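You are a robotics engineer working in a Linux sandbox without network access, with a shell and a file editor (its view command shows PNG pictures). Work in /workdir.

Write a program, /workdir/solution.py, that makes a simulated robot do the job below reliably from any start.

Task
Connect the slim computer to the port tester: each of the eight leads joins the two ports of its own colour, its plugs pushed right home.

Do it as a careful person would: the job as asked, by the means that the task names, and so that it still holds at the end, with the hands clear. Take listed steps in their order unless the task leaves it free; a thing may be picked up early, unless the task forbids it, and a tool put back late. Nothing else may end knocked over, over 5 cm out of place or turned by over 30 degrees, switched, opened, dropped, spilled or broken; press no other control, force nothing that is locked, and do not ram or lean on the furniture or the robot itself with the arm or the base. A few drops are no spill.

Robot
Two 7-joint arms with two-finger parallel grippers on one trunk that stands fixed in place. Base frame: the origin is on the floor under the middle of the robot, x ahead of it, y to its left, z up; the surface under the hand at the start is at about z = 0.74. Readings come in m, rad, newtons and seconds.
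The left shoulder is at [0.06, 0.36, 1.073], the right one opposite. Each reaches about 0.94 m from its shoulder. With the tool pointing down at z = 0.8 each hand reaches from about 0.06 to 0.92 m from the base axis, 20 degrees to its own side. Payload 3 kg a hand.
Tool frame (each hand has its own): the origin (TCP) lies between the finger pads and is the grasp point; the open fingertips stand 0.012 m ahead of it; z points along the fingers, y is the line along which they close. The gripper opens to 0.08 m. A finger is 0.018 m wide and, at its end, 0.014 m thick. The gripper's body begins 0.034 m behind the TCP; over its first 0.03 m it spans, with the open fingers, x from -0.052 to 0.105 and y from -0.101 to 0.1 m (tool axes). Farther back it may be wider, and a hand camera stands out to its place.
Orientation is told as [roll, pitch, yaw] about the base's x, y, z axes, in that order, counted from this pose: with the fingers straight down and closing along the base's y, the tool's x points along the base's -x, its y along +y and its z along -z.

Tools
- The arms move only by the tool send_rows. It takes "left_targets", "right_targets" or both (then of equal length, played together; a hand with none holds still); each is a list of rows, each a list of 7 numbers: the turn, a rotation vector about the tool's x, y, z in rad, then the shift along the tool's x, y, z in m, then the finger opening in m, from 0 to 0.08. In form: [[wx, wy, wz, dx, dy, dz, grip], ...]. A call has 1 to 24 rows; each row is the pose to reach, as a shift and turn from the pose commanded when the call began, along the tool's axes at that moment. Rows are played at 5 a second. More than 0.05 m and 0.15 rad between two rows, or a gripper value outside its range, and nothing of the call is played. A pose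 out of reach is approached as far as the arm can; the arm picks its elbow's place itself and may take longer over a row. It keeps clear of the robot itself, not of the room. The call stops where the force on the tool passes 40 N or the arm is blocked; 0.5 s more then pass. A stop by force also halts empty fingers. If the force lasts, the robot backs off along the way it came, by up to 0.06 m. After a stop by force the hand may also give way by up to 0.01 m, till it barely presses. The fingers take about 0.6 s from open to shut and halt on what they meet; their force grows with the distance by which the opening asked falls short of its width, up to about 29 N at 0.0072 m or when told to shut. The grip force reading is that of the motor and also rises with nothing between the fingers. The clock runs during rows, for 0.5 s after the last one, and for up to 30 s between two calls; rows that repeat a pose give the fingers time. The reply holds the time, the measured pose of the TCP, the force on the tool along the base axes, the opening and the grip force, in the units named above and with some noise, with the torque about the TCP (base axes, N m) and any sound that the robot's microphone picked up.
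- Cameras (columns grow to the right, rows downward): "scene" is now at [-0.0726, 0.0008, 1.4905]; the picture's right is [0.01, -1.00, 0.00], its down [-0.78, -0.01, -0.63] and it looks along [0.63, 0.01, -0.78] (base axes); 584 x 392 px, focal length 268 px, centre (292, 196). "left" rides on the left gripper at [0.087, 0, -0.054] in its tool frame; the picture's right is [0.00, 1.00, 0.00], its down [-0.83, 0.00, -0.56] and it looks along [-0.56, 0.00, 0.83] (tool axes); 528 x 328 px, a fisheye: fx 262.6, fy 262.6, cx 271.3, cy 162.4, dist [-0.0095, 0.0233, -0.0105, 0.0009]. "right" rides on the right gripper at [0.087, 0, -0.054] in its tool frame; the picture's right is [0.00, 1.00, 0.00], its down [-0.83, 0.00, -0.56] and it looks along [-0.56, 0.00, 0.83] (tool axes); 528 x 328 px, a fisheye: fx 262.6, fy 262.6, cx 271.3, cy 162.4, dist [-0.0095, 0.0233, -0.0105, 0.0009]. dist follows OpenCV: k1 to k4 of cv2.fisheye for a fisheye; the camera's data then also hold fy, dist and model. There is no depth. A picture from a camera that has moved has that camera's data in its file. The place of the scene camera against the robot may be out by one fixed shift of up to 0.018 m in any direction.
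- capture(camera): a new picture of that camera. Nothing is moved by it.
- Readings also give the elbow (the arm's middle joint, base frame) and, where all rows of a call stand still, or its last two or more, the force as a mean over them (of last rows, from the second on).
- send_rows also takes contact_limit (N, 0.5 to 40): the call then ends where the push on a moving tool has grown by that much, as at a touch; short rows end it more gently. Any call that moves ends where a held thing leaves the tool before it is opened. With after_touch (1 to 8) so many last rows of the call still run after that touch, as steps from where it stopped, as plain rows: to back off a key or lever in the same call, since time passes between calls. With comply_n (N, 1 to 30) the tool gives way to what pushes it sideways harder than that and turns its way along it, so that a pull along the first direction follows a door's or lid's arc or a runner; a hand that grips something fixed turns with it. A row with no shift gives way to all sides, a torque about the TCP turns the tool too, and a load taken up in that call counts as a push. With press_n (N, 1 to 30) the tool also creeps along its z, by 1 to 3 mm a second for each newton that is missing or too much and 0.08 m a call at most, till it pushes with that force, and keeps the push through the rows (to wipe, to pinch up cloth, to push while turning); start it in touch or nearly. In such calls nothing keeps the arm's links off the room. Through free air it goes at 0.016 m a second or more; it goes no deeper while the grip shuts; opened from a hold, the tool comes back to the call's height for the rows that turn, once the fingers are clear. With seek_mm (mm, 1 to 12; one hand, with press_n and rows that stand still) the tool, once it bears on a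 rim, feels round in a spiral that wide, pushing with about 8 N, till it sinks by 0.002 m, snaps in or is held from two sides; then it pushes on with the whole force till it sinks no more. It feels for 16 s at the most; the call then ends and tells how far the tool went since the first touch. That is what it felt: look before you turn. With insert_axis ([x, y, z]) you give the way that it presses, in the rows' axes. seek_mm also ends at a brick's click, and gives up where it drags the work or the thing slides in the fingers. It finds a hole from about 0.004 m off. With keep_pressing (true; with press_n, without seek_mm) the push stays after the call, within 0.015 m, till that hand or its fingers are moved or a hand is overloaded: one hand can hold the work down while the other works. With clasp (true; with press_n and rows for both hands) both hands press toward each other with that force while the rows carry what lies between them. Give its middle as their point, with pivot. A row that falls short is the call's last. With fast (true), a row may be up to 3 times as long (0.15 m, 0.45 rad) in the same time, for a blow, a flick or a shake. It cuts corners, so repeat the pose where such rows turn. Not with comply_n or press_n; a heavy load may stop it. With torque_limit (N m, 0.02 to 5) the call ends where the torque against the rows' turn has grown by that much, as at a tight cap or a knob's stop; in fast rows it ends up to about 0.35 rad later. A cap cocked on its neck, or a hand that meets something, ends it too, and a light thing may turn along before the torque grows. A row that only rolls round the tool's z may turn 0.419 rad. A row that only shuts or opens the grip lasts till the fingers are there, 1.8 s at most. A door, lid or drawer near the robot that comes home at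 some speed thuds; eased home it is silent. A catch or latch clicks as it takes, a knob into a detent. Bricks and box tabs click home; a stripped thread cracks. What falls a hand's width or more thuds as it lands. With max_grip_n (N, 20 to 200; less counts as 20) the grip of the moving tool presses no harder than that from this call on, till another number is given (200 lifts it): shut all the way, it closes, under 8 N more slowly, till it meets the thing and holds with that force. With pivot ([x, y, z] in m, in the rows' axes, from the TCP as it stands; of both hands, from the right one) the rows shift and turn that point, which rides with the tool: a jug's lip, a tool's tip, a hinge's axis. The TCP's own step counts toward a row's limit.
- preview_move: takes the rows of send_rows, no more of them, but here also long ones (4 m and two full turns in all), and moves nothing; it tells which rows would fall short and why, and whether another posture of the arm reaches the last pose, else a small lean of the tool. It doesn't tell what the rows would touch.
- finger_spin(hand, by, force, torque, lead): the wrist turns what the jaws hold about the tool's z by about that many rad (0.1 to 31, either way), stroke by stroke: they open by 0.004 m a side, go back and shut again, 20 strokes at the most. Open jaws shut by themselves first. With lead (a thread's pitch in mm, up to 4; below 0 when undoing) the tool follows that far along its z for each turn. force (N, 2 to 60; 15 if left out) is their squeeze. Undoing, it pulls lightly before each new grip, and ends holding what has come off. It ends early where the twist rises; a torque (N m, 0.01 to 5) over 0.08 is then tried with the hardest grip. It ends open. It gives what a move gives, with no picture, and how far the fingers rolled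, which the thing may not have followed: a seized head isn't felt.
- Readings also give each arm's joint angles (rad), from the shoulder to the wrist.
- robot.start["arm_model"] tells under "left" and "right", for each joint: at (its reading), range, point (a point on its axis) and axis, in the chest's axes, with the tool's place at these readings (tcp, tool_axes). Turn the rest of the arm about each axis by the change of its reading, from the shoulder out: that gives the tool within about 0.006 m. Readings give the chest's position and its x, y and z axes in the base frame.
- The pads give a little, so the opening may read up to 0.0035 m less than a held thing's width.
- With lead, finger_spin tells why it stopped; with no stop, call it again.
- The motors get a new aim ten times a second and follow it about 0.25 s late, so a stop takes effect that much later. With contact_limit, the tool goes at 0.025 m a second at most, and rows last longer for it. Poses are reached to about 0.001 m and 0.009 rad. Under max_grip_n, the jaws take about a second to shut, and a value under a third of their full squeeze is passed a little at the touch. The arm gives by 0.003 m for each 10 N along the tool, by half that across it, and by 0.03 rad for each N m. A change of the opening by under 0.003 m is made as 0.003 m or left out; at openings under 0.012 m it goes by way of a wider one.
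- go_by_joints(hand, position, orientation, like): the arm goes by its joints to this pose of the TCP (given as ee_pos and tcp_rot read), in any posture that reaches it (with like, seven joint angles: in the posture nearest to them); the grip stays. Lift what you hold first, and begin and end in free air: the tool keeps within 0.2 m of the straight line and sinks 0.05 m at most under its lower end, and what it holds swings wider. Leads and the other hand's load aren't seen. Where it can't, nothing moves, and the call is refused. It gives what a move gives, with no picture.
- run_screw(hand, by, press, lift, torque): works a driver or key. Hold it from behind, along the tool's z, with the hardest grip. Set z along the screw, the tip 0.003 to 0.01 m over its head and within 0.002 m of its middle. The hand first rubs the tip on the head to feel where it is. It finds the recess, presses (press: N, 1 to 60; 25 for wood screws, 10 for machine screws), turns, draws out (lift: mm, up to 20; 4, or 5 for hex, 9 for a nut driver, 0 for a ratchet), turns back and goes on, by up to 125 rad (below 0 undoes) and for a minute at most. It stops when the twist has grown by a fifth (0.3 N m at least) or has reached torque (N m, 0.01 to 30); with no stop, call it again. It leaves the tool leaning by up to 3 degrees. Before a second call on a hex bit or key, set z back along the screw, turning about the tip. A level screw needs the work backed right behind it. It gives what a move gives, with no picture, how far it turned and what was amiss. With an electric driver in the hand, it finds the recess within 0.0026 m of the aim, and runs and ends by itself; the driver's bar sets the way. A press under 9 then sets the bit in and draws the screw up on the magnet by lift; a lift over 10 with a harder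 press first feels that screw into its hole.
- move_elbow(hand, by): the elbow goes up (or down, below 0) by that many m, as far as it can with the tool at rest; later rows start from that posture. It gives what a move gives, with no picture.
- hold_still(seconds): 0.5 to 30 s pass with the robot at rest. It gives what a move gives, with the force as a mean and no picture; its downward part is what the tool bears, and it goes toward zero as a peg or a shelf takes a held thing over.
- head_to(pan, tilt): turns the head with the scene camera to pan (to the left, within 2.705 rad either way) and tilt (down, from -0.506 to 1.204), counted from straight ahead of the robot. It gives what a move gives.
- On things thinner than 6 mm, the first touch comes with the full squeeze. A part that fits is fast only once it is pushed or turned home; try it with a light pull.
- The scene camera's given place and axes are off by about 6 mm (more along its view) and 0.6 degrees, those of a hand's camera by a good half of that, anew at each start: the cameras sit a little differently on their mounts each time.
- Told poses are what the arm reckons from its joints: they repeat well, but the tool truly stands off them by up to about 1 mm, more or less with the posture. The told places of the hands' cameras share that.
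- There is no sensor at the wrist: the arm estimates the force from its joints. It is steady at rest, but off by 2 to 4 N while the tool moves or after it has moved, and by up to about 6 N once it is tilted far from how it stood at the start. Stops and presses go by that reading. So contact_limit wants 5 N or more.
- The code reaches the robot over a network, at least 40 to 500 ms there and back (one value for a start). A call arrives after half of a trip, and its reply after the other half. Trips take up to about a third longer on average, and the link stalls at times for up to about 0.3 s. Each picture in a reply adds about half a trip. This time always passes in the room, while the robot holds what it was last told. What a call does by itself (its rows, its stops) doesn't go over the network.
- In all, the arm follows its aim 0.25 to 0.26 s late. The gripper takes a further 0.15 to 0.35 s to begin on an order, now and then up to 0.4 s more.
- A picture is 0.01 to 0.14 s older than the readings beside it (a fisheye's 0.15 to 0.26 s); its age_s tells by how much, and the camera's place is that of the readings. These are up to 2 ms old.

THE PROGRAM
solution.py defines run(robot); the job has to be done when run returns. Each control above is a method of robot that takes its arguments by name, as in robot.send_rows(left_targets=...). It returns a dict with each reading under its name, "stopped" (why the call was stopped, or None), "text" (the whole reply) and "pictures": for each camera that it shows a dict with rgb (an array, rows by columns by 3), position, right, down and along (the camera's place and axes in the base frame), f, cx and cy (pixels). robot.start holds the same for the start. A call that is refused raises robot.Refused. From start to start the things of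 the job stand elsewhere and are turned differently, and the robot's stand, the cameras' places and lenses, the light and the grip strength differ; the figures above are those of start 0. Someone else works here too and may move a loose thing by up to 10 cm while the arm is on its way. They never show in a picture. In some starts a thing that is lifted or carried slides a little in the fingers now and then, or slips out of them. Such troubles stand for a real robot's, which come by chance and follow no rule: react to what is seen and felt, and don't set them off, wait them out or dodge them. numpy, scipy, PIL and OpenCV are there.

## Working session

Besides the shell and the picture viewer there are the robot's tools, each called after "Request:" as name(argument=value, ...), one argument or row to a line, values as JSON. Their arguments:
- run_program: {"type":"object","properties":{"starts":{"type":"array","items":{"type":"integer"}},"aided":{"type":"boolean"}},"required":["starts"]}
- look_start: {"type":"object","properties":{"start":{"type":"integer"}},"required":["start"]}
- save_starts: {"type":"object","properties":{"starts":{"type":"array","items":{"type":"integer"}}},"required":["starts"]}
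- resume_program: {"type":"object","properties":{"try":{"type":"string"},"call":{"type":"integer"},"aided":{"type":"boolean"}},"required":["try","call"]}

Start 0 reads:
time: 0.0
left_ee_pos: [0.4629, 0.2254, 1.0497]
left_tcp_rot: [0.0, 0.0, 0.0]
left_wrist_force: [0.0, 0.0, 0.0]
left_moment: [0.0, 0.0, 0.0]
left_width: 0.0799
left_gripper_force: 0.0
left_joint angles: [0.161, -0.351, 0.155, 2.498, 0.065, 0.991, 0.272]
left_elbow: [0.026, 0.3519, 1.3979]
right_ee_pos: [0.6203, -0.2759, 1.0124]
right_tcp_rot: [0.0, 0.0, 0.0]
right_wrist_force: [0.0, 0.0, 0.0]
right_moment: [0.0, 0.0, 0.0]
right_width: 0.0799
right_gripper_force: 0.1
right_joint angles: [0.101, 0.117, 0.049, 2.079, -0.007, 0.946, 0.154]
right_elbow: [0.1781, -0.3441, 1.377]
chest position: [0.0003, -0.0001, 1.0731]
chest axes: [[1.0, 0.0, 0.0], [0.0, 1.0, 0.0], [0.0, 0.0, 1.0]]
head pan, tilt: [0.009, 0.887]
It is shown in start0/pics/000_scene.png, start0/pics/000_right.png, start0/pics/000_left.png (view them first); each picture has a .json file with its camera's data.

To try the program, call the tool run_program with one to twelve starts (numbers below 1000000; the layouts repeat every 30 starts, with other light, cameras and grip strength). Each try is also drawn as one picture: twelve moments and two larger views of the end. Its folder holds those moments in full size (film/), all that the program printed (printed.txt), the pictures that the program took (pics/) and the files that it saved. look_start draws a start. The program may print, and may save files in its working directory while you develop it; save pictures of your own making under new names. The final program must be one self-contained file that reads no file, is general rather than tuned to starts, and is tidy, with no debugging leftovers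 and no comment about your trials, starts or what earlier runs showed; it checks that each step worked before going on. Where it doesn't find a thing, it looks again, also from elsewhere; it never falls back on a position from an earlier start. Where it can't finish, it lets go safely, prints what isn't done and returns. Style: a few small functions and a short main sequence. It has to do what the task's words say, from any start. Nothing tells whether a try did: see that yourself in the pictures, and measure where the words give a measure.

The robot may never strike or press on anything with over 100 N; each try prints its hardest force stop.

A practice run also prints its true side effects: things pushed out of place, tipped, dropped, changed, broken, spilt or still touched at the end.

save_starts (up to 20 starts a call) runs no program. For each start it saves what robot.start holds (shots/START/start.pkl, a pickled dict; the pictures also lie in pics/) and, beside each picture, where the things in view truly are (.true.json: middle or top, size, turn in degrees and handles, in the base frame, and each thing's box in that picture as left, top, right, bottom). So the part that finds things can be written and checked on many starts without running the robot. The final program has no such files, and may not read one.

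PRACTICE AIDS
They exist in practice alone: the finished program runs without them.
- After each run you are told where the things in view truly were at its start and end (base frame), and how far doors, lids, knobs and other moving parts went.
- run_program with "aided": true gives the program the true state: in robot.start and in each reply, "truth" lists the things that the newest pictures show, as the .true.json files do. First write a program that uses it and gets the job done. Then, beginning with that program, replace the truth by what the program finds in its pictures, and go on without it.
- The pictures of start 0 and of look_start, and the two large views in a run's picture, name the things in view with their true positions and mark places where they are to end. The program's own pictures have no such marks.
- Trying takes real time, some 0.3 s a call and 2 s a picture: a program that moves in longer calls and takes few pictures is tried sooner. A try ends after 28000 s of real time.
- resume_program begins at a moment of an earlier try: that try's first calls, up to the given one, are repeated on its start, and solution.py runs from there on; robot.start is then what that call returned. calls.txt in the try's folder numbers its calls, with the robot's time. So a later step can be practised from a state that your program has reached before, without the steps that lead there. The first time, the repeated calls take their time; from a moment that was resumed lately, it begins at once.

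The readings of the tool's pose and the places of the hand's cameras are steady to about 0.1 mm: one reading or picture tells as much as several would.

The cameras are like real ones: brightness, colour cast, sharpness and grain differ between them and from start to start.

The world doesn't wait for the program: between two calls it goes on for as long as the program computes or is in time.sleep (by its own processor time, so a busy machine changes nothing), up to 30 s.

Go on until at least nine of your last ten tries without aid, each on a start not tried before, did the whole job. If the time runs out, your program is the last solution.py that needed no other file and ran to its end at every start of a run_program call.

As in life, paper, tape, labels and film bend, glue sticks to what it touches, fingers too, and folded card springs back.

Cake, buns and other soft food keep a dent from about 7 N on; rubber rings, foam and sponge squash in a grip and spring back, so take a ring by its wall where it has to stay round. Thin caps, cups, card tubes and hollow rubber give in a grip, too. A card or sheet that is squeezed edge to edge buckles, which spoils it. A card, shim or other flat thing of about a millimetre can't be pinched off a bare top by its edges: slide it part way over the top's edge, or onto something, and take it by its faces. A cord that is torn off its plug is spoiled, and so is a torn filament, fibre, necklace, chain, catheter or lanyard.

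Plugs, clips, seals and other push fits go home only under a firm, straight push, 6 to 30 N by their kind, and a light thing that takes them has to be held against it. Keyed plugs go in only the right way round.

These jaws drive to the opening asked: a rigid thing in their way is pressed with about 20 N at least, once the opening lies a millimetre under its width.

```bash
cd /workdir; ls -laR . | head -50; cat start0/pics/*.json; nproc; free -g; python3 -V; pip list 2>/dev/null
```

```text
.:
total 16
drwxr-xr-x  4 agent agent 4096 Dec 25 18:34 .
drwxr-xr-x 22 root  root  4096 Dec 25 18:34 ..
drwxr-xr-x  2 agent agent 4096 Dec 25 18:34 pics
drwxr-xr-x  3 agent agent 4096 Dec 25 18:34 start0

./pics:
total 8
drwxr-xr-x 2 agent agent 4096 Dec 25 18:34 .
drwxr-xr-x 4 agent agent 4096 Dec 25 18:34 ..

./start0:
total 12
drwxr-xr-x 3 agent agent 4096 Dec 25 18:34 .
drwxr-xr-x 4 agent agent 4096 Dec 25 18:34 ..
drwxr-xr-x 2 agent agent 4096 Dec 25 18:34 pics

./start0/pics:
total 872
drwxr-xr-x 2 agent agent   4096 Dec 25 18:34 .
drwxr-xr-x 3 agent agent   4096 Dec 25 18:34 ..
-rw-r--r-- 1 agent agent    273 Jan  1  1970 000_left.json
-rw-r--r-- 1 agent agent 248466 Jan  1  1970 000_left.png
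-rw-r--r-- 1 agent agent    274 Jan  1  1970 000_right.json
-rw-r--r-- 1 agent agent 254232 Jan  1  1970 000_right.png
-rw-r--r-- 1 agent agent    195 Jan  1  1970 000_scene.json
-rw-r--r-- 1 agent agent 361257 Jan  1  1970 000_scene.png
{"position": [0.3764, 0.2252, 1.1025], "right": [0.0014, 1.0, -0.0001], "down": [0.8273, -0.0011, 0.5617], "along": [0.5617, -0.001, -0.8273], "f": 262.6, "cx": 271.3, "cy": 162.4, "fy": 262.6, "dist": [-0.0095, 0.0233, -0.0105, 0.0009], "model": "fisheye", "age_s": 0.188}{"position": [0.5336, -0.2752, 1.066], "right": [0.0011, 1.0, -0.0001], "down": [0.8276, -0.0009, 0.5612], "along": [0.5612, -0.0006, -0.8276], "f": 262.6, "cx": 271.3, "cy": 162.4, "fy": 262.6, "dist": [-0.0095, 0.0233, -0.0105, 0.0009], "model": "fisheye", "age_s": 0.247}{"position": [-0.0726, 0.0008, 1.4905], "right": [0.0092, -1.0, 0.0], "down": [-0.775, -0.0071, -0.6319], "along": [0.6318, 0.0058, -0.7751], "f": 268.0, "cx": 292.0, "cy": 196.0, "age_s": 0.041}2
               total        used        free      shared  buff/cache   available
Mem:               3           0           3           0           0           3
Swap:              0           0           0
Python 3.13.15
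```

View /workdir/start0/pics/000_scene.png

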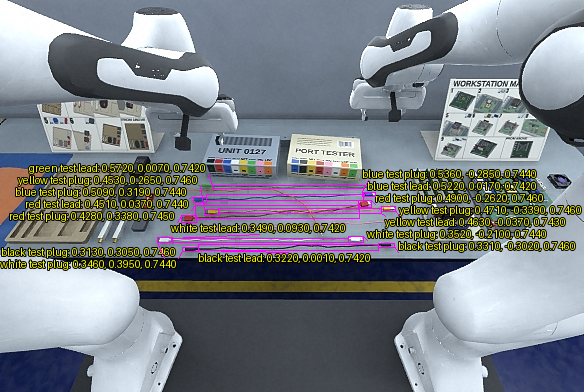

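View /workdir/start0/pics/000_right.png

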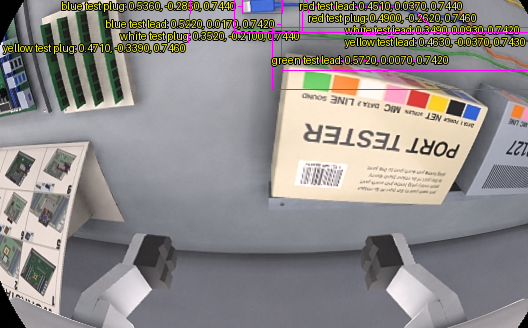

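View /workdir/start0/pics/000_left.png

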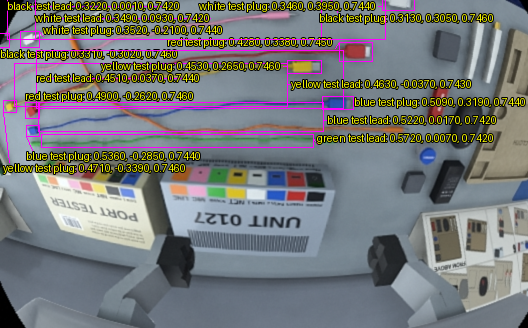

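Request:
save_starts(
  starts=[0,1,2,3,4,5,6,7,8,9,10,11],
)

```text
shots/0: start.pkl, pics/000_scene.true.json, pics/000_right.true.json, pics/000_left.true.json
shots/1: start.pkl, pics/000_scene.true.json, pics/000_right.true.json, pics/000_left.true.json
shots/2: start.pkl, pics/000_scene.true.json, pics/000_right.true.json, pics/000_left.true.json
shots/3: start.pkl, pics/000_scene.true.json, pics/000_right.true.json, pics/000_left.true.json
shots/4: start.pkl, pics/000_scene.true.json, pics/000_right.true.json, pics/000_left.true.json
shots/5: start.pkl, pics/000_scene.true.json, pics/000_right.true.json, pics/000_left.true.json
shots/6: start.pkl, pics/000_scene.true.json, pics/000_right.true.json, pics/000_left.true.json
shots/7: start.pkl, pics/000_scene.true.json, pics/000_right.true.json, pics/000_left.true.json
shots/8: start.pkl, pics/000_scene.true.json, pics/000_right.true.json, pics/000_left.true.json
shots/9: start.pkl, pics/000_scene.true.json, pics/000_right.true.json, pics/000_left.true.json
shots/10: start.pkl, pics/000_scene.true.json, pics/000_right.true.json, pics/000_left.true.json
shots/11: start.pkl, pics/000_scene.true.json, pics/000_right.true.json, pics/000_left.true.json
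```

Request:
look_start(
  start=1,
)

```text
time: 0.0
left_ee_pos: [0.4927, 0.2619, 1.0304]
left_tcp_rot: [0.0, 0.0, 0.002]
left_wrist_force: [0.0, 0.0, 0.0]
left_moment: [0.0, 0.0, 0.0]
left_width: 0.08
left_gripper_force: 0.1
left_joint angles: [0.112, -0.262, 0.108, 2.468, 0.035, 0.934, 0.197]
left_elbow: [0.0561, 0.3509, 1.3988]
right_ee_pos: [0.6177, -0.1955, 1.1128]
right_tcp_rot: [0.0, 0.0, 0.002]
right_wrist_force: [0.0, 0.0, 0.0]
right_moment: [0.0, 0.0, 0.0]
right_width: 0.08
right_gripper_force: 0.1
right_joint angles: [0.206, 0.073, 0.084, 1.868, -0.007, 1.201, 0.291]
right_elbow: [0.1621, -0.3322, 1.3819]
chest position: [-0.0002, 0.0001, 1.0729]
chest axes: [[1.0, 0.0004, 0.0], [-0.0004, 1.0, 0.0], [0.0, 0.0, 1.0]]
head pan, tilt: [0.096, 0.794]
pictures: runs/002_start1/pics/000_scene.png, runs/002_start1/pics/000_right.png, runs/002_start1/pics/000_left.png
```

```bash
cd /workdir; ls -R shots/0 runs; cat shots/0/pics/000_scene.true.json; echo; python3 -c "
import pickle
s=pickle.load(open('shots/0/start.pkl','rb'))
for k,v in s.items():
    if k=='pictures':
        for c,p in v.items(): print(c,{a:(b.shape if a=='rgb' else b) for a,b in p.items()})
    else: print(k,v)
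import cv2,scipy,numpy,PIL
print(cv2.__version__,scipy.__version__,numpy.__version__,PIL.__version__)
"; python3 -c "import matplotlib"; python3 -c "import mujoco"; python3 -c "import torch"; python3 -c "import sklearn"; which gcc g++ cc
```

```text
runs:
002_start1

runs/002_start1:
pics

runs/002_start1/pics:
000_left.json
000_left.png
000_right.json
000_right.png
000_scene.json
000_scene.png

shots/0:
pics
start.pkl

shots/0/pics:
000_left.json
000_left.png
000_left.true.json
000_right.json
000_right.png
000_right.true.json
000_scene.json
000_scene.png
000_scene.true.json
{"time_s": 0.0, "things": [{"name": "black test lead", "centre": [0.322, 0.001, 0.742], "corners": [[0.314, 0.283, 0.746], [0.331, -0.281, 0.746], [0.331, -0.281, 0.746], [0.314, 0.283, 0.746]], "top_z": 0.746, "box": [198, 244, 378, 250]}, {"name": "black test plug", "centre": [0.313, 0.305, 0.746], "size": [0.012, 0.012, 0.048], "yaw": 2.0, "tilt": 90, "foot_top_z": [0.74, 0.752], "box": [182, 247, 198, 251]}, {"name": "black test plug", "centre": [0.331, -0.302, 0.746], "size": [0.012, 0.012, 0.048], "yaw": -178.0, "tilt": 90, "foot_top_z": [0.74, 0.752], "box": [378, 243, 394, 247]}, {"name": "red test lead", "centre": [0.451, 0.037, 0.744], "corners": [[0.429, 0.317, 0.746], [0.485, -0.242, 0.747], [0.485, -0.242, 0.747], [0.429, 0.317, 0.746]], "top_z": 0.747, "box": [195, 205, 359, 218]}, {"name": "red test plug", "centre": [0.428, 0.338, 0.745], "size": [0.02, 0.011, 0.045], "yaw": 5.0, "tilt": 90, "foot_top_z": [0.74, 0.751], "box": [181, 215, 196, 222]}, {"name": "red test plug", "centre": [0.49, -0.262, 0.746], "size": [0.02, 0.011, 0.045], "yaw": -165.0, "tilt": 88, "foot_top_z": [0.74, 0.752], "box": [358, 200, 371, 207]}, {"name": "blue test lead", "centre": [0.522, 0.017, 0.742], "corners":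 [[0.51, 0.299, 0.744], [0.535, -0.265, 0.744], [0.535, -0.265, 0.744], [0.51, 0.299, 0.744]], "top_z": 0.744, "box": [206, 194, 363, 200]}, {"name": "blue test plug", "centre": [0.509, 0.319, 0.744], "size": [0.016, 0.009, 0.045], "yaw": 3.0, "tilt": 90, "foot_top_z": [0.74, 0.749], "box": [193, 197, 206, 202]}, {"name": "blue test plug", "centre": [0.536, -0.285, 0.744], "size": [0.016, 0.009, 0.045], "yaw": -177.0, "tilt": 90, "foot_top_z": [0.74, 0.749], "box": [362, 192, 375, 196]}, {"name": "white test lead", "centre": [0.349, 0.093, 0.742], "corners": [[0.346, 0.375, 0.744], [0.351, -0.189, 0.744], [0.351, -0.189, 0.744], [0.346, 0.375, 0.744]], "top_z": 0.744, "box": [171, 238, 348, 242]}, {"name": "white test plug", "centre": [0.346, 0.395, 0.744], "size": [0.016, 0.009, 0.045], "yaw": 1.0, "tilt": 90, "foot_top_z": [0.74, 0.749], "box": [157, 237, 172, 242]}, {"name": "white test plug", "centre": [0.352, -0.21, 0.744], "size": [0.016, 0.009, 0.045], "yaw": -179.0, "tilt": 90, "foot_top_z": [0.74, 0.749], "box": [348, 236, 363, 242]}, {"name": "yellow test lead", "centre": [0.463, -0.037, 0.743], "corners": [[0.454, 0.244, 0.746], [0.47, -0.317, 0.746], [0.47, -0.317, 0.746], [0.454, 0.244, 0.746]], "top_z": 0.746, "box": [218, 208, 381, 213]}, {"name": "yellow test plug", "centre": [0.453, 0.265, 0.746], "size": [0.015, 0.013, 0.047], "yaw": 3.0, "tilt": 90, "foot_top_z": [0.74, 0.753], "box": [204, 209, 218, 215]}, {"name": "yellow test plug", "centre": [0.471, -0.339, 0.746], "size": [0.015, 0.013, 0.047], "yaw": -177.0, "tilt": 90, "foot_top_z": [0.74, 0.753], "box": [381, 206, 395, 211]}, {"name": "green test lead", "centre": [0.572, 0.007, 0.742], "corners": [[0.572, 0.289, 0.745], [0.568, -0.275, 0.745], [0.568, -0.275, 0.745], [0.572, 0.289, 0.745]], "top_z":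 0.745, "box": [212, 185, 364, 188]}]}
stopped None
text time: 0.0
left_ee_pos: [0.4629, 0.2254, 1.0497]
left_tcp_rot: [0.0, 0.0, 0.0]
left_wrist_force: [0.0, 0.0, 0.0]
left_moment: [0.0, 0.0, 0.0]
left_width: 0.0799
left_gripper_force: 0.0
left_joint angles: [0.161, -0.351, 0.155, 2.498, 0.065, 0.991, 0.272]
left_elbow: [0.026, 0.3519, 1.3979]
right_ee_pos: [0.6203, -0.2759, 1.0124]
right_tcp_rot: [0.0, 0.0, 0.0]
right_wrist_force: [0.0, 0.0, 0.0]
right_moment: [0.0, 0.0, 0.0]
right_width: 0.0799
right_gripper_force: 0.1
right_joint angles: [0.101, 0.117, 0.049, 2.079, -0.007, 0.946, 0.154]
right_elbow: [0.1781, -0.3441, 1.377]
chest position: [0.0003, -0.0001, 1.0731]
chest axes: [[1.0, 0.0, 0.0], [0.0, 1.0, 0.0], [0.0, 0.0, 1.0]]
head pan, tilt: [0.009, 0.887]
time 0.0
left_ee_pos [0.4629, 0.2254, 1.0497]
left_tcp_rot [0.0, 0.0, 0.0]
left_wrist_force [0.0, 0.0, 0.0]
left_moment [0.0, 0.0, 0.0]
left_width 0.0799
left_gripper_force 0.0
left_joint angles [0.161, -0.351, 0.155, 2.498, 0.065, 0.991, 0.272]
left_elbow [0.026, 0.3519, 1.3979]
right_ee_pos [0.6203, -0.2759, 1.0124]
right_tcp_rot [0.0, 0.0, 0.0]
right_wrist_force [0.0, 0.0, 0.0]
right_moment [0.0, 0.0, 0.0]
right_width 0.0799
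right_gripper_force 0.1
right_joint angles [0.101, 0.117, 0.049, 2.079, -0.007, 0.946, 0.154]
right_elbow [0.1781, -0.3441, 1.377]
chest position [0.0003, -0.0001, 1.0731]
chest axes [[1.0, 0.0, 0.0], [0.0, 1.0, 0.0], [0.0, 0.0, 1.0]]
head pan, tilt [0.009, 0.887]
scene {'position': array([-7.2600e-02,  8.0000e-04,  1.4905e+00]), 'right': array([ 0.0092, -1.    ,  0.    ]), 'down': array([-0.775 , -0.0071, -0.6319]), 'along': array([ 0.6318,  0.0058, -0.7751]), 'f': 268.0, 'cx': 292.0, 'cy': 196.0, 'age_s': 0.041, 'rgb': (392, 584, 3)}
right {'position': array([ 0.5336, -0.2752,  1.066 ]), 'right': array([ 1.1e-03,  1.0e+00, -1.0e-04]), 'down': array([ 0.8276, -0.0009,  0.5612]), 'along': array([ 5.612e-01, -6.000e-04, -8.276e-01]), 'f': 262.6, 'cx': 271.3, 'cy': 162.4, 'fy': 262.6, 'dist': array([-0.0095,  0.0233, -0.0105,  0.0009]), 'model': 'fisheye', 'age_s': 0.247, 'rgb': (328, 528, 3)}
left {'position': array([0.3764, 0.2252, 1.1025]), 'right': array([ 1.4e-03,  1.0e+00, -1.0e-04]), 'down': array([ 0.8273, -0.0011,  0.5617]), 'along': array([ 0.5617, -0.001 , -0.8273]), 'f': 262.6, 'cx': 271.3, 'cy': 162.4, 'fy': 262.6, 'dist': array([-0.0095,  0.0233, -0.0105,  0.0009]), 'model': 'fisheye', 'age_s': 0.188, 'rgb': (328, 528, 3)}
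arm_model {'left': {'at': [0.16005, -0.35029, 0.15568, 2.49687, 0.06405, 0.9917, 0.27157], 'range': [[-2.86234, 2.86234], [-1.72788, 1.72788], [-2.86234, 2.86234], [0.10472, 3.03687], [-2.86234, 2.86234], [-0.57596, 3.12414], [-3.64774, 2.07694]], 'point': [[0.06, 0.36, 0.0], [0.06, 0.36, 0.0], [-0.0471, 0.3773, 0.2968], [0.0265, 0.3525, 0.3248], [0.3781, 0.2491, 0.1837], [0.3781, 0.2491, 0.1837], [0.4629, 0.2254, 0.0767]], 'axis': [[0.0, 0.0, -1.0], [0.1594, 0.9872, 0.0], [0.3388, -0.0547, -0.9393], [0.3012, 0.9521, 0.0532], [-0.8065, 0.2246, 0.5469], [0.268, 0.9634, -0.0004], [-0.0002, 0.0005, 1.0]], 'slides': [False, False, False, False, False, False, False], 'tcp': [0.463, 0.2254, -0.0233], 'tool_axes': [[-1.0, -0.0003, -0.0002], [-0.0003, 1.0, -0.0005], [0.0002, -0.0005, -1.0]]}, 'right': {'at': [0.10158, 0.11746, 0.04852, 2.07816, -0.00733, 0.94649, 0.15341], 'range': [[-2.86234, 2.86234], [-1.72788, 1.72788], [-2.86234, 2.86234], [0.10472, 3.03687], [-2.86234, 2.86234], [-0.57596, 3.12414], [-3.64774, 2.07694]], 'point': [[0.06, -0.36, 0.0], [0.06, -0.36, 0.0], [0.0968, -0.3562, 0.3138], [0.1779, -0.344, 0.3042], [0.5334, -0.2894, 0.1465], [0.5334, -0.2894, 0.1465], [0.6203, -0.2759, 0.0395]], 'axis': [[0.0, 0.0, 1.0], [-0.1014, 0.9948, 0.0], [0.1166, 0.0119, 0.9931], [-0.1492, 0.9888, 0.0057], [0.8016, 0.1243, -0.5848], [-0.1534, 0.9882, -0.0002], [-0.0004, -0.0003, -1.0]], 'slides': [False, False, False, False, False, False, False], 'tcp': [0.6203, -0.276, -0.0605], 'tool_axes': [[-1.0, -0.0007, 0.0004], [-0.0007, 1.0, -0.0003], [-0.0004, -0.0003, -1.0]]}}
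4.12.0 1.16.1 2.3.5 12.3.0Traceback (most recent call last):
  File "<string>", line 1, in <module>
    import matplotlib
ModuleNotFoundError: No module named 'matplotlib'
Traceback (most recent call last):
  File "<string>", line 1, in <module>
    import torch
ModuleNotFoundError: No module named 'torch'
Traceback (most recent call last):
  File "<string>", line 1, in <module>
    import sklearn
ModuleNotFoundError: No module named 'sklearn'
which: no gcc in (/usr/local/sbin:/usr/local/bin:/usr/sbin:/usr/bin:/sbin:/bin)
which: no g++ in (/usr/local/sbin:/usr/local/bin:/usr/sbin:/usr/bin:/sbin:/bin)
which: no cc in (/usr/local/sbin:/usr/local/bin:/usr/sbin:/usr/bin:/sbin:/bin)
```

View /workdir/runs/002_start1/pics/000_scene.png

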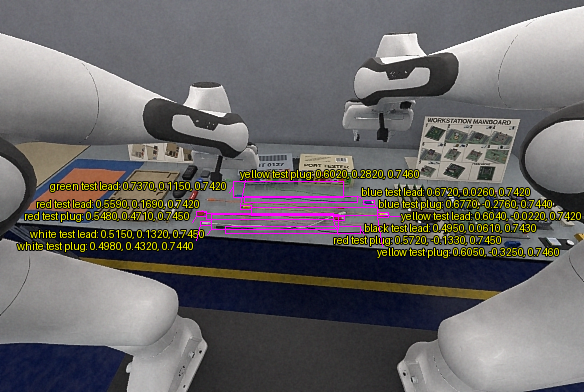

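```bash
cd /workdir; mkdir -p tmp; cat > tmp/mont.py <<'E'
import pickle,cv2,numpy as np,json
ims=[]
for i in range(12):
    s=pickle.load(open(f'shots/{i}/start.pkl','rb'))
    im=s['pictures']['scene']['rgb'][110:280,130:450]
    im=cv2.resize(im,None,fx=2,fy=2,interpolation=cv2.INTER_CUBIC)
    cv2.putText(im,str(i),(5,25),0,0.8,(255,255,0),2)
    ims.append(im)
M=np.vstack([np.hstack(ims[i*3:i*3+3]) for i in range(4)])
cv2.imwrite('tmp/m.png',M[...,::-1])
for i in range(12):
    d={}
    for c in ('scene','left','right'):
        for t in json.load(open(f'shots/{i}/pics/000_{c}.true.json'))['things']:
            d[(t['name'],tuple(t['centre']))]=t
    print('---',i)
    for k,t in sorted(d.items()):
        if 'plug' in k[0]: print(k,t.get('size'),t.get('yaw'),t.get('tilt'))
        elif 'lead' not in k[0]: print(t)
E
python3 tmp/mont.py
```

```text
--- 0
('black test plug', (0.313, 0.305, 0.746)) [0.012, 0.012, 0.048] 2.0 90
('black test plug', (0.331, -0.302, 0.746)) [0.012, 0.012, 0.048] -178.0 90
('blue test plug', (0.509, 0.319, 0.744)) [0.016, 0.009, 0.045] 3.0 90
('blue test plug', (0.536, -0.285, 0.744)) [0.016, 0.009, 0.045] -177.0 90
('red test plug', (0.428, 0.338, 0.745)) [0.02, 0.011, 0.045] 5.0 90
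('red test plug', (0.49, -0.262, 0.746)) [0.02, 0.011, 0.045] -165.0 88
('white test plug', (0.346, 0.395, 0.744)) [0.016, 0.009, 0.045] 1.0 90
('white test plug', (0.352, -0.21, 0.744)) [0.016, 0.009, 0.045] -179.0 90
('yellow test plug', (0.453, 0.265, 0.746)) [0.015, 0.013, 0.047] 3.0 90
('yellow test plug', (0.471, -0.339, 0.746)) [0.015, 0.013, 0.047] -177.0 90
--- 1
('black test plug', (0.48, 0.364, 0.746)) [0.012, 0.012, 0.048] 1.0 90
('black test plug', (0.505, -0.24, 0.746)) [0.012, 0.012, 0.048] -176.0 90
('blue test plug', (0.667, 0.328, 0.744)) [0.016, 0.009, 0.045] 1.0 90
('blue test plug', (0.677, -0.276, 0.744)) [0.016, 0.009, 0.045] -179.0 90
('red test plug', (0.548, 0.471, 0.745)) [0.02, 0.011, 0.045] 2.0 90
('red test plug', (0.572, -0.133, 0.745)) [0.02, 0.011, 0.045] -178.0 90
('white test plug', (0.498, 0.432, 0.744)) [0.016, 0.009, 0.045] 1.0 90
('white test plug', (0.594, -0.151, 0.751)) [0.016, 0.009, 0.045] -151.0 85
('yellow test plug', (0.602, 0.282, 0.746)) [0.015, 0.013, 0.047] 0.0 90
('yellow test plug', (0.605, -0.325, 0.746)) [0.015, 0.013, 0.047] -180.0 90
--- 2
('black test plug', (0.318, 0.212, 0.746)) [0.012, 0.012, 0.048] 1.0 90
('black test plug', (0.333, -0.395, 0.746)) [0.012, 0.012, 0.048] -179.0 90
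('blue test plug', (0.492, -0.405, 0.744)) [0.016, 0.009, 0.045] 178.0 90
('blue test plug', (0.51, 0.199, 0.744)) [0.016, 0.009, 0.045] -2.0 90
('red test plug', (0.413, 0.277, 0.745)) [0.02, 0.011, 0.045] 0.0 90
('red test plug', (0.434, -0.326, 0.746)) [0.02, 0.011, 0.045] -168.0 87
('white test plug', (0.341, 0.318, 0.744)) [0.016, 0.009, 0.045] 2.0 90
('white test plug', (0.365, -0.286, 0.744)) [0.016, 0.009, 0.045] -178.0 90
('yellow test plug', (0.578, -0.482, 0.746)) [0.015, 0.013, 0.047] 180.0 90
('yellow test plug', (0.578, 0.125, 0.746)) [0.015, 0.013, 0.047] 0.0 90
--- 3
('black test plug', (0.485, -0.329, 0.746)) [0.012, 0.012, 0.048] -178.0 90
('black test plug', (0.495, 0.27, 0.746)) [0.012, 0.012, 0.048] -1.0 90
('blue test plug', (0.649, -0.35, 0.744)) [0.016, 0.009, 0.045] 179.0 90
('blue test plug', (0.66, 0.255, 0.744)) [0.016, 0.009, 0.045] -1.0 90
('red test plug', (0.573, -0.314, 0.745)) [0.02, 0.011, 0.045] 179.0 90
('red test plug', (0.581, 0.291, 0.745)) [0.02, 0.011, 0.045] -1.0 90
('white test plug', (0.465, 0.31, 0.744)) [0.016, 0.009, 0.045] 6.0 90
('white test plug', (0.514, -0.292, 0.744)) [0.016, 0.009, 0.045] -180.0 90
('yellow test plug', (0.657, -0.431, 0.746)) [0.015, 0.013, 0.047] 173.0 90
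('yellow test plug', (0.729, 0.172, 0.746)) [0.015, 0.013, 0.047] -7.0 90
--- 4
('black test plug', (0.325, -0.24, 0.746)) [0.012, 0.012, 0.048] 174.0 90
('black test plug', (0.386, 0.362, 0.746)) [0.012, 0.012, 0.048] -5.0 90
('blue test plug', (0.523, 0.363, 0.744)) [0.016, 0.009, 0.045] 0.0 90
('blue test plug', (0.532, -0.238, 0.744)) [0.016, 0.009, 0.045] -179.0 90
('red test plug', (0.403, 0.461, 0.745)) [0.02, 0.011, 0.045] 3.0 90
('red test plug', (0.435, -0.143, 0.745)) [0.02, 0.011, 0.045] -177.0 90
('white test plug', (0.361, 0.468, 0.744)) [0.016, 0.009, 0.045] 1.0 90
('white test plug', (0.367, -0.136, 0.744)) [0.016, 0.009, 0.045] -179.0 90
('yellow test plug', (0.463, -0.274, 0.746)) [0.015, 0.013, 0.047] -180.0 90
('yellow test plug', (0.463, 0.333, 0.746)) [0.015, 0.013, 0.047] 0.0 90
--- 5
('black test plug', (0.312, 0.289, 0.746)) [0.012, 0.012, 0.048] 1.0 90
('black test plug', (0.319, -0.319, 0.746)) [0.012, 0.012, 0.048] -179.0 90
('blue test plug', (0.516, -0.141, 0.744)) [0.016, 0.009, 0.045] 170.0 90
('blue test plug', (0.561, 0.46, 0.744)) [0.016, 0.009, 0.045] -4.0 90
('red test plug', (0.375, 0.479, 0.745)) [0.02, 0.011, 0.045] 4.0 90
('red test plug', (0.454, -0.115, 0.746)) [0.02, 0.011, 0.045] -155.0 90
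('white test plug', (0.328, 0.428, 0.744)) [0.016, 0.009, 0.045] 4.0 90
('white test plug', (0.37, -0.175, 0.744)) [0.016, 0.009, 0.045] -176.0 90
('yellow test plug', (0.526, -0.32, 0.746)) [0.015, 0.013, 0.047] 176.0 90
('yellow test plug', (0.558, 0.283, 0.746)) [0.015, 0.013, 0.047] 4.0 90
--- 6
('black test plug', (0.44, 0.198, 0.746)) [0.012, 0.012, 0.048] 1.0 90
('black test plug', (0.467, -0.403, 0.746)) [0.012, 0.012, 0.048] -178.0 90
('blue test plug', (0.618, 0.211, 0.744)) [0.016, 0.009, 0.045] 9.0 90
('blue test plug', (0.698, -0.386, 0.744)) [0.016, 0.009, 0.045] -174.0 90
('red test plug', (0.518, -0.297, 0.745)) [0.02, 0.011, 0.045] 178.0 90
('red test plug', (0.537, 0.308, 0.745)) [0.02, 0.011, 0.045] -2.0 90
('white test plug', (0.446, 0.332, 0.744)) [0.016, 0.009, 0.045] 2.0 90
('white test plug', (0.47, -0.27, 0.745)) [0.016, 0.009, 0.045] -166.0 87
('yellow test plug', (0.568, 0.227, 0.746)) [0.015, 0.013, 0.047] 8.0 90
('yellow test plug', (0.646, -0.373, 0.746)) [0.015, 0.013, 0.047] -172.0 90
--- 7
('black test plug', (0.376, 0.283, 0.746)) [0.012, 0.012, 0.048] 1.0 90
('black test plug', (0.387, -0.324, 0.746)) [0.012, 0.012, 0.048] -179.0 90
('blue test plug', (0.568, 0.255, 0.744)) [0.016, 0.009, 0.045] 2.0 90
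('blue test plug', (0.588, -0.35, 0.744)) [0.016, 0.009, 0.045] -178.0 90
('red test plug', (0.44, 0.417, 0.745)) [0.02, 0.011, 0.045] 5.0 90
('red test plug', (0.489, -0.186, 0.745)) [0.02, 0.011, 0.045] -175.0 90
('white test plug', (0.423, 0.339, 0.744)) [0.016, 0.009, 0.045] 0.0 90
('white test plug', (0.424, -0.266, 0.744)) [0.016, 0.009, 0.045] -180.0 90
('yellow test plug', (0.523, -0.291, 0.746)) [0.015, 0.013, 0.047] -179.0 90
('yellow test plug', (0.56, 0.311, 0.746)) [0.015, 0.013, 0.047] -17.0 90
--- 8
('black test plug', (0.487, -0.254, 0.746)) [0.012, 0.012, 0.048] -175.0 90
('black test plug', (0.493, 0.346, 0.746)) [0.012, 0.012, 0.048] 6.0 90
('blue test plug', (0.654, -0.194, 0.744)) [0.016, 0.009, 0.045] 178.0 90
('blue test plug', (0.678, 0.411, 0.744)) [0.016, 0.009, 0.045] -2.0 90
('red test plug', (0.538, 0.449, 0.745)) [0.02, 0.011, 0.045] 5.0 90
('red test plug', (0.586, -0.154, 0.745)) [0.02, 0.011, 0.045] -175.0 90
('white test plug', (0.48, 0.421, 0.744)) [0.016, 0.009, 0.045] -3.0 90
('white test plug', (0.509, -0.177, 0.744)) [0.016, 0.009, 0.045] 175.0 90
('yellow test plug', (0.664, -0.343, 0.746)) [0.015, 0.013, 0.047] 174.0 90
('yellow test plug', (0.727, 0.259, 0.746)) [0.015, 0.013, 0.047] -12.0 90
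--- 9
('black test plug', (0.465, 0.357, 0.746)) [0.012, 0.012, 0.048] 2.0 90
('black test plug', (0.483, -0.251, 0.746)) [0.012, 0.012, 0.048] -178.0 90
('blue test plug', (0.666, 0.312, 0.744)) [0.016, 0.009, 0.045] 5.0 90
('blue test plug', (0.711, -0.291, 0.744)) [0.016, 0.009, 0.045] -176.0 90
('red test plug', (0.583, 0.357, 0.745)) [0.02, 0.011, 0.045] 6.0 90
('red test plug', (0.645, -0.243, 0.745)) [0.02, 0.011, 0.045] -174.0 90
('white test plug', (0.493, 0.425, 0.744)) [0.016, 0.009, 0.045] 2.0 90
('white test plug', (0.513, -0.18, 0.744)) [0.016, 0.009, 0.045] -178.0 90
('yellow test plug', (0.62, 0.29, 0.746)) [0.015, 0.013, 0.047] 1.0 90
('yellow test plug', (0.621, -0.313, 0.746)) [0.015, 0.013, 0.047] -180.0 90
--- 10
('black test plug', (0.335, 0.15, 0.746)) [0.012, 0.012, 0.048] 16.0 90
('black test plug', (0.433, -0.448, 0.746)) [0.012, 0.012, 0.048] -172.0 90
('blue test plug', (0.515, 0.198, 0.744)) [0.016, 0.009, 0.045] 0.0 90
('blue test plug', (0.519, -0.407, 0.744)) [0.016, 0.009, 0.045] -180.0 90
('red test plug', (0.439, -0.295, 0.745)) [0.02, 0.011, 0.045] -174.0 90
('red test plug', (0.443, 0.309, 0.745)) [0.02, 0.011, 0.045] -2.0 90
('white test plug', (0.357, -0.279, 0.744)) [0.016, 0.009, 0.045] 179.0 90
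('white test plug', (0.36, 0.307, 0.744)) [0.016, 0.009, 0.045] 16.0 90
('yellow test plug', (0.452, 0.236, 0.746)) [0.015, 0.013, 0.047] 3.0 90
('yellow test plug', (0.482, -0.37, 0.746)) [0.015, 0.013, 0.047] -177.0 90
--- 11
('black test plug', (0.411, -0.294, 0.746)) [0.012, 0.012, 0.048] 178.0 90
('black test plug', (0.43, 0.313, 0.746)) [0.012, 0.012, 0.048] -2.0 90
('blue test plug', (0.614, 0.303, 0.744)) [0.016, 0.009, 0.045] 0.0 90
('blue test plug', (0.627, -0.301, 0.744)) [0.016, 0.009, 0.045] -179.0 90
('red test plug', (0.515, -0.236, 0.745)) [0.02, 0.011, 0.045] 178.0 90
('red test plug', (0.541, 0.369, 0.745)) [0.02, 0.011, 0.045] -2.0 90
('white test plug', (0.448, -0.242, 0.744)) [0.016, 0.009, 0.045] -170.0 90
('white test plug', (0.492, 0.353, 0.744)) [0.016, 0.009, 0.045] -2.0 90
('yellow test plug', (0.551, -0.35, 0.746)) [0.015, 0.013, 0.047] 178.0 90
('yellow test plug', (0.569, 0.257, 0.746)) [0.015, 0.013, 0.047] -2.0 90
```

View /workdir/tmp/m.png

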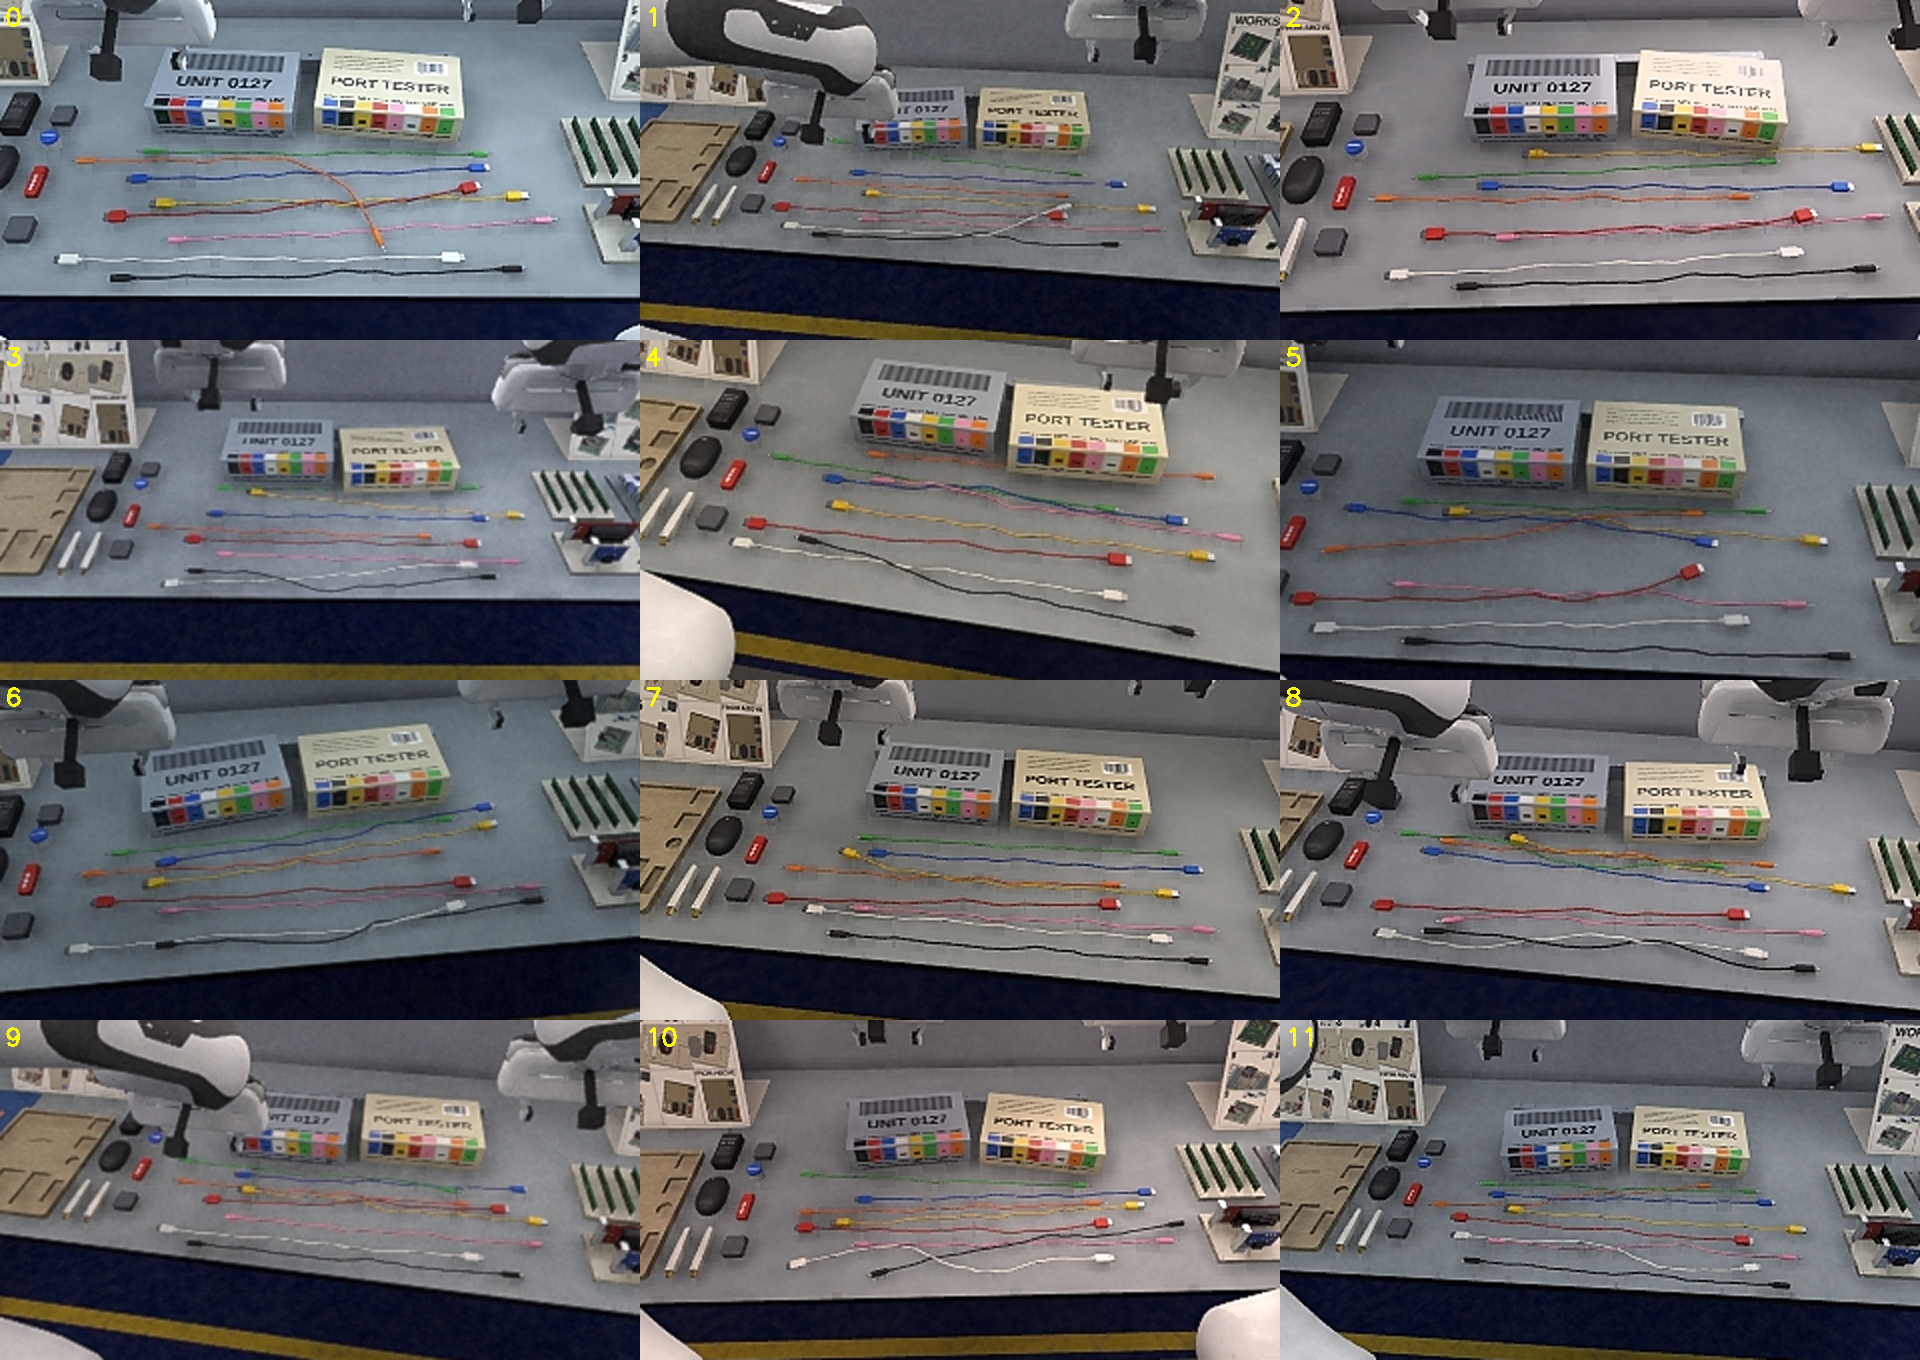

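```bash
cd /workdir; mkdir -p dev; cat > dev/base.py <<'E'
import numpy as np, cv2, pickle
from scipy.spatial.transform import Rotation as Rot
DOWN = np.diag([-1.0, 1.0, -1.0])
def rpy(r,p,y): return Rot.from_euler('xyz',[r,p,y]).as_matrix() @ DOWN
def rays(pic, uv):
    uv=np.atleast_2d(np.asarray(uv,float))
    x=(uv[:,0]-pic['cx'])/pic['f']; y=(uv[:,1]-pic['cy'])/pic.get('fy',pic['f'])
    if pic.get('model')=='fisheye':
        k=pic['dist']; rd=np.hypot(x,y)+1e-12; t=rd.copy()
        for _ in range(8):
            t=rd/(1+k[0]*t**2+k[1]*t**4+k[2]*t**6+k[3]*t**8)
        d=np.stack([x/rd*np.sin(t),y/rd*np.sin(t),np.cos(t)],1)
    else:
        d=np.stack([x,y,np.ones_like(x)],1); d/=np.linalg.norm(d,axis=1)[:,None]
    return d@np.array([pic['right'],pic['down'],pic['along']])
def project(pic,P):
    P=np.asarray(P,float)
    c=(P-np.array(pic['position']))@np.array([pic['right'],pic['down'],pic['along']]).T
    if pic.get('model')=='fisheye':
        k=pic['dist']; r=np.hypot(c[...,0],c[...,1])+1e-12; t=np.arctan2(r,c[...,2])
        s=t*(1+k[0]*t**2+k[1]*t**4+k[2]*t**6+k[3]*t**8)/r
    else: s=1/c[...,2]
    return np.stack([pic['cx']+pic['f']*s*c[...,0],pic['cy']+pic.get('fy',pic['f'])*s*c[...,1]],-1)
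def on_z(pic,uv,z):
    d=rays(pic,uv); o=np.array(pic['position'])
    return o+d*((z-o[2])/d[:,2])[:,None]
def plane_view(pic,origin,ex,ey,w,h,res):
    u,v=np.meshgrid(np.arange(w),np.arange(h))
    P=np.array(origin)+u[...,None]*res*np.array(ex)+v[...,None]*res*np.array(ey)
    uv=project(pic,P).astype(np.float32)
    return cv2.remap(pic['rgb'],uv[...,0],uv[...,1],cv2.INTER_CUBIC)
E
cat > tmp/a.py <<'E'
import sys; sys.path.insert(0,'dev')
from base import *
s=pickle.load(open('shots/0/start.pkl','rb'))
p=s['pictures']['scene']
im=plane_view(p,[0.85,0.6,0.742],[0,-1,0],[-1,0,0],1200,620,0.001)
for k in range(13): cv2.putText(im,'%.1f'%(0.6-k*.1),(k*100-10,612),0,0.4,(255,255,0),1); cv2.line(im,(k*100,590),(k*100,600),(255,255,0))
for k in range(7): cv2.putText(im,'%.2f'%(0.85-k*.1),(10,k*100+4),0,0.4,(255,255,0),1); cv2.line(im,(0,k*100),(8,k*100),(255,255,0))
cv2.imwrite('tmp/a.png',im[...,::-1])
E
python3 tmp/a.py
```

```text
(no output)
```

View /workdir/tmp/a.png

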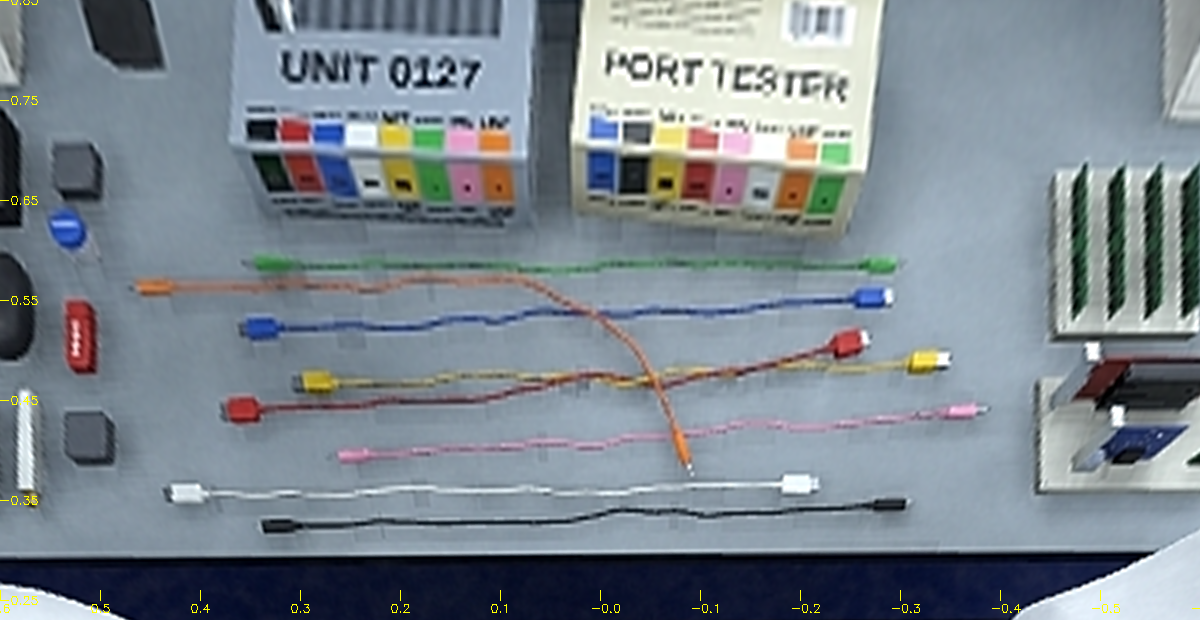

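```bash
cd /workdir; cat > dev/motion.py <<'E'
class Arm:
    def __init__(s, robot, side):
        s.robot, s.side = robot, side
        s.read(robot.start); s.sync(); s.grip = 0.08
    def read(s, r):
        s.last = r
        s.pos = np.array(r[s.side+'_ee_pos']); s.rot = rpy(*r[s.side+'_tcp_rot'])
        s.force = np.array(r[s.side+'_wrist_force']); s.width = r[s.side+'_width']
    def sync(s): s.cp, s.cr = s.pos.copy(), s.rot.copy()
    def rows(s, path):
        return [[*Rot.from_matrix(s.cr.T@R).as_rotvec(), *(s.cr.T@(p-s.cp)), g] for p,R,g in path]
    def line(s, p, R, g, step=0.045, turn=0.14):
        w = Rot.from_matrix(s.cr.T@R).as_rotvec()
        n = int(max(1, np.ceil(np.linalg.norm(p-s.cp)/step), np.ceil(np.linalg.norm(w)/turn)))
        return [(s.cp+(p-s.cp)*k/n, s.cr@Rot.from_rotvec(w*k/n).as_matrix(), g) for k in range(1,n+1)]
    def go(s, p=None, R=None, g=None, step=0.045, hold=0, **kw):
        p = s.cp if p is None else np.array(p,float); R = s.cr if R is None else R
        s.grip = s.grip if g is None else g
        path = s.line(p,R,s.grip,step); path += [path[-1]]*hold
        while path:
            part, path = path[:24], path[24:]
            r = s.robot.send_rows(**{s.side+'_targets': [[float(v) for v in row] for row in s.rows(part)]}, **kw)
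            s.read(r)
            if r['stopped']:
                print('STOP', r['stopped']); s.sync(); return r
            s.cp, s.cr = part[-1][0], part[-1][1]
        return r
    def look(s):
        return s.robot.capture(camera=s.side)['pictures'][s.side]
E
cat dev/base.py dev/motion.py > solution.py; cat >> solution.py <<'E'
import time
def run(robot):
    L=Arm(robot,'left'); R=Arm(robot,'right')
    pics={}
    t=time.time()
    r=L.go([0.50,0.19,0.90],rpy(0,0,0)); print(r['text'], r.keys(), r['pictures'].keys(), time.time()-t)
    pics['a']=L.look(); print(time.time()-t)
    r=L.go([0.56,0.19,0.82],rpy(0,-0.5,0)); print(r['text'], r['pictures'].keys(), time.time()-t)
    pics['b']=L.look()
    r=L.go([0.58,0.25,0.79],rpy(0,-0.5,0)); pics['c']=L.look()
    r=L.go([0.58,0.13,0.79],rpy(0,-0.5,0)); pics['d']=L.look()
    r=L.go([0.50,0.33,0.85],rpy(0,0,0))
    r=L.go([0.509,0.33,0.79],rpy(0,0,np.pi/2)); pics['e']=L.look(); print(r['text'])
    r=L.go([0.44,0.33,0.79],rpy(0,0,np.pi/2)); pics['f']=L.look()
    r=L.go([0.33,0.36,0.79],rpy(0,0,np.pi/2)); pics['g']=L.look()
    r=L.go([0.40,0.35,0.95],rpy(0,0,0))
    r=R.go([0.50,-0.11,0.90],rpy(0,0,0)); pics['h']=R.look()
    r=R.go([0.57,-0.05,0.79],rpy(0,-0.5,0)); pics['i']=R.look()
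    r=R.go([0.56,-0.17,0.79],rpy(0,-0.5,0)); pics['j']=R.look()
    r=R.go([0.50,-0.30,0.85],rpy(0,0,0))
    r=R.go([0.50,-0.30,0.79],rpy(0,0,-np.pi/2)); pics['k']=R.look(); print(r['text'])
    r=R.go([0.40,-0.34,0.79],rpy(0,0,-np.pi/2)); pics['l']=R.look()
    r=R.go([0.40,-0.35,0.95],rpy(0,0,0))
    r=robot.capture(camera='scene'); pics['s']=r['pictures']['scene']; print(r['text'], time.time()-t)
    pickle.dump(pics,open('pics.pkl','wb'))
E
```

```text
(no output)
```

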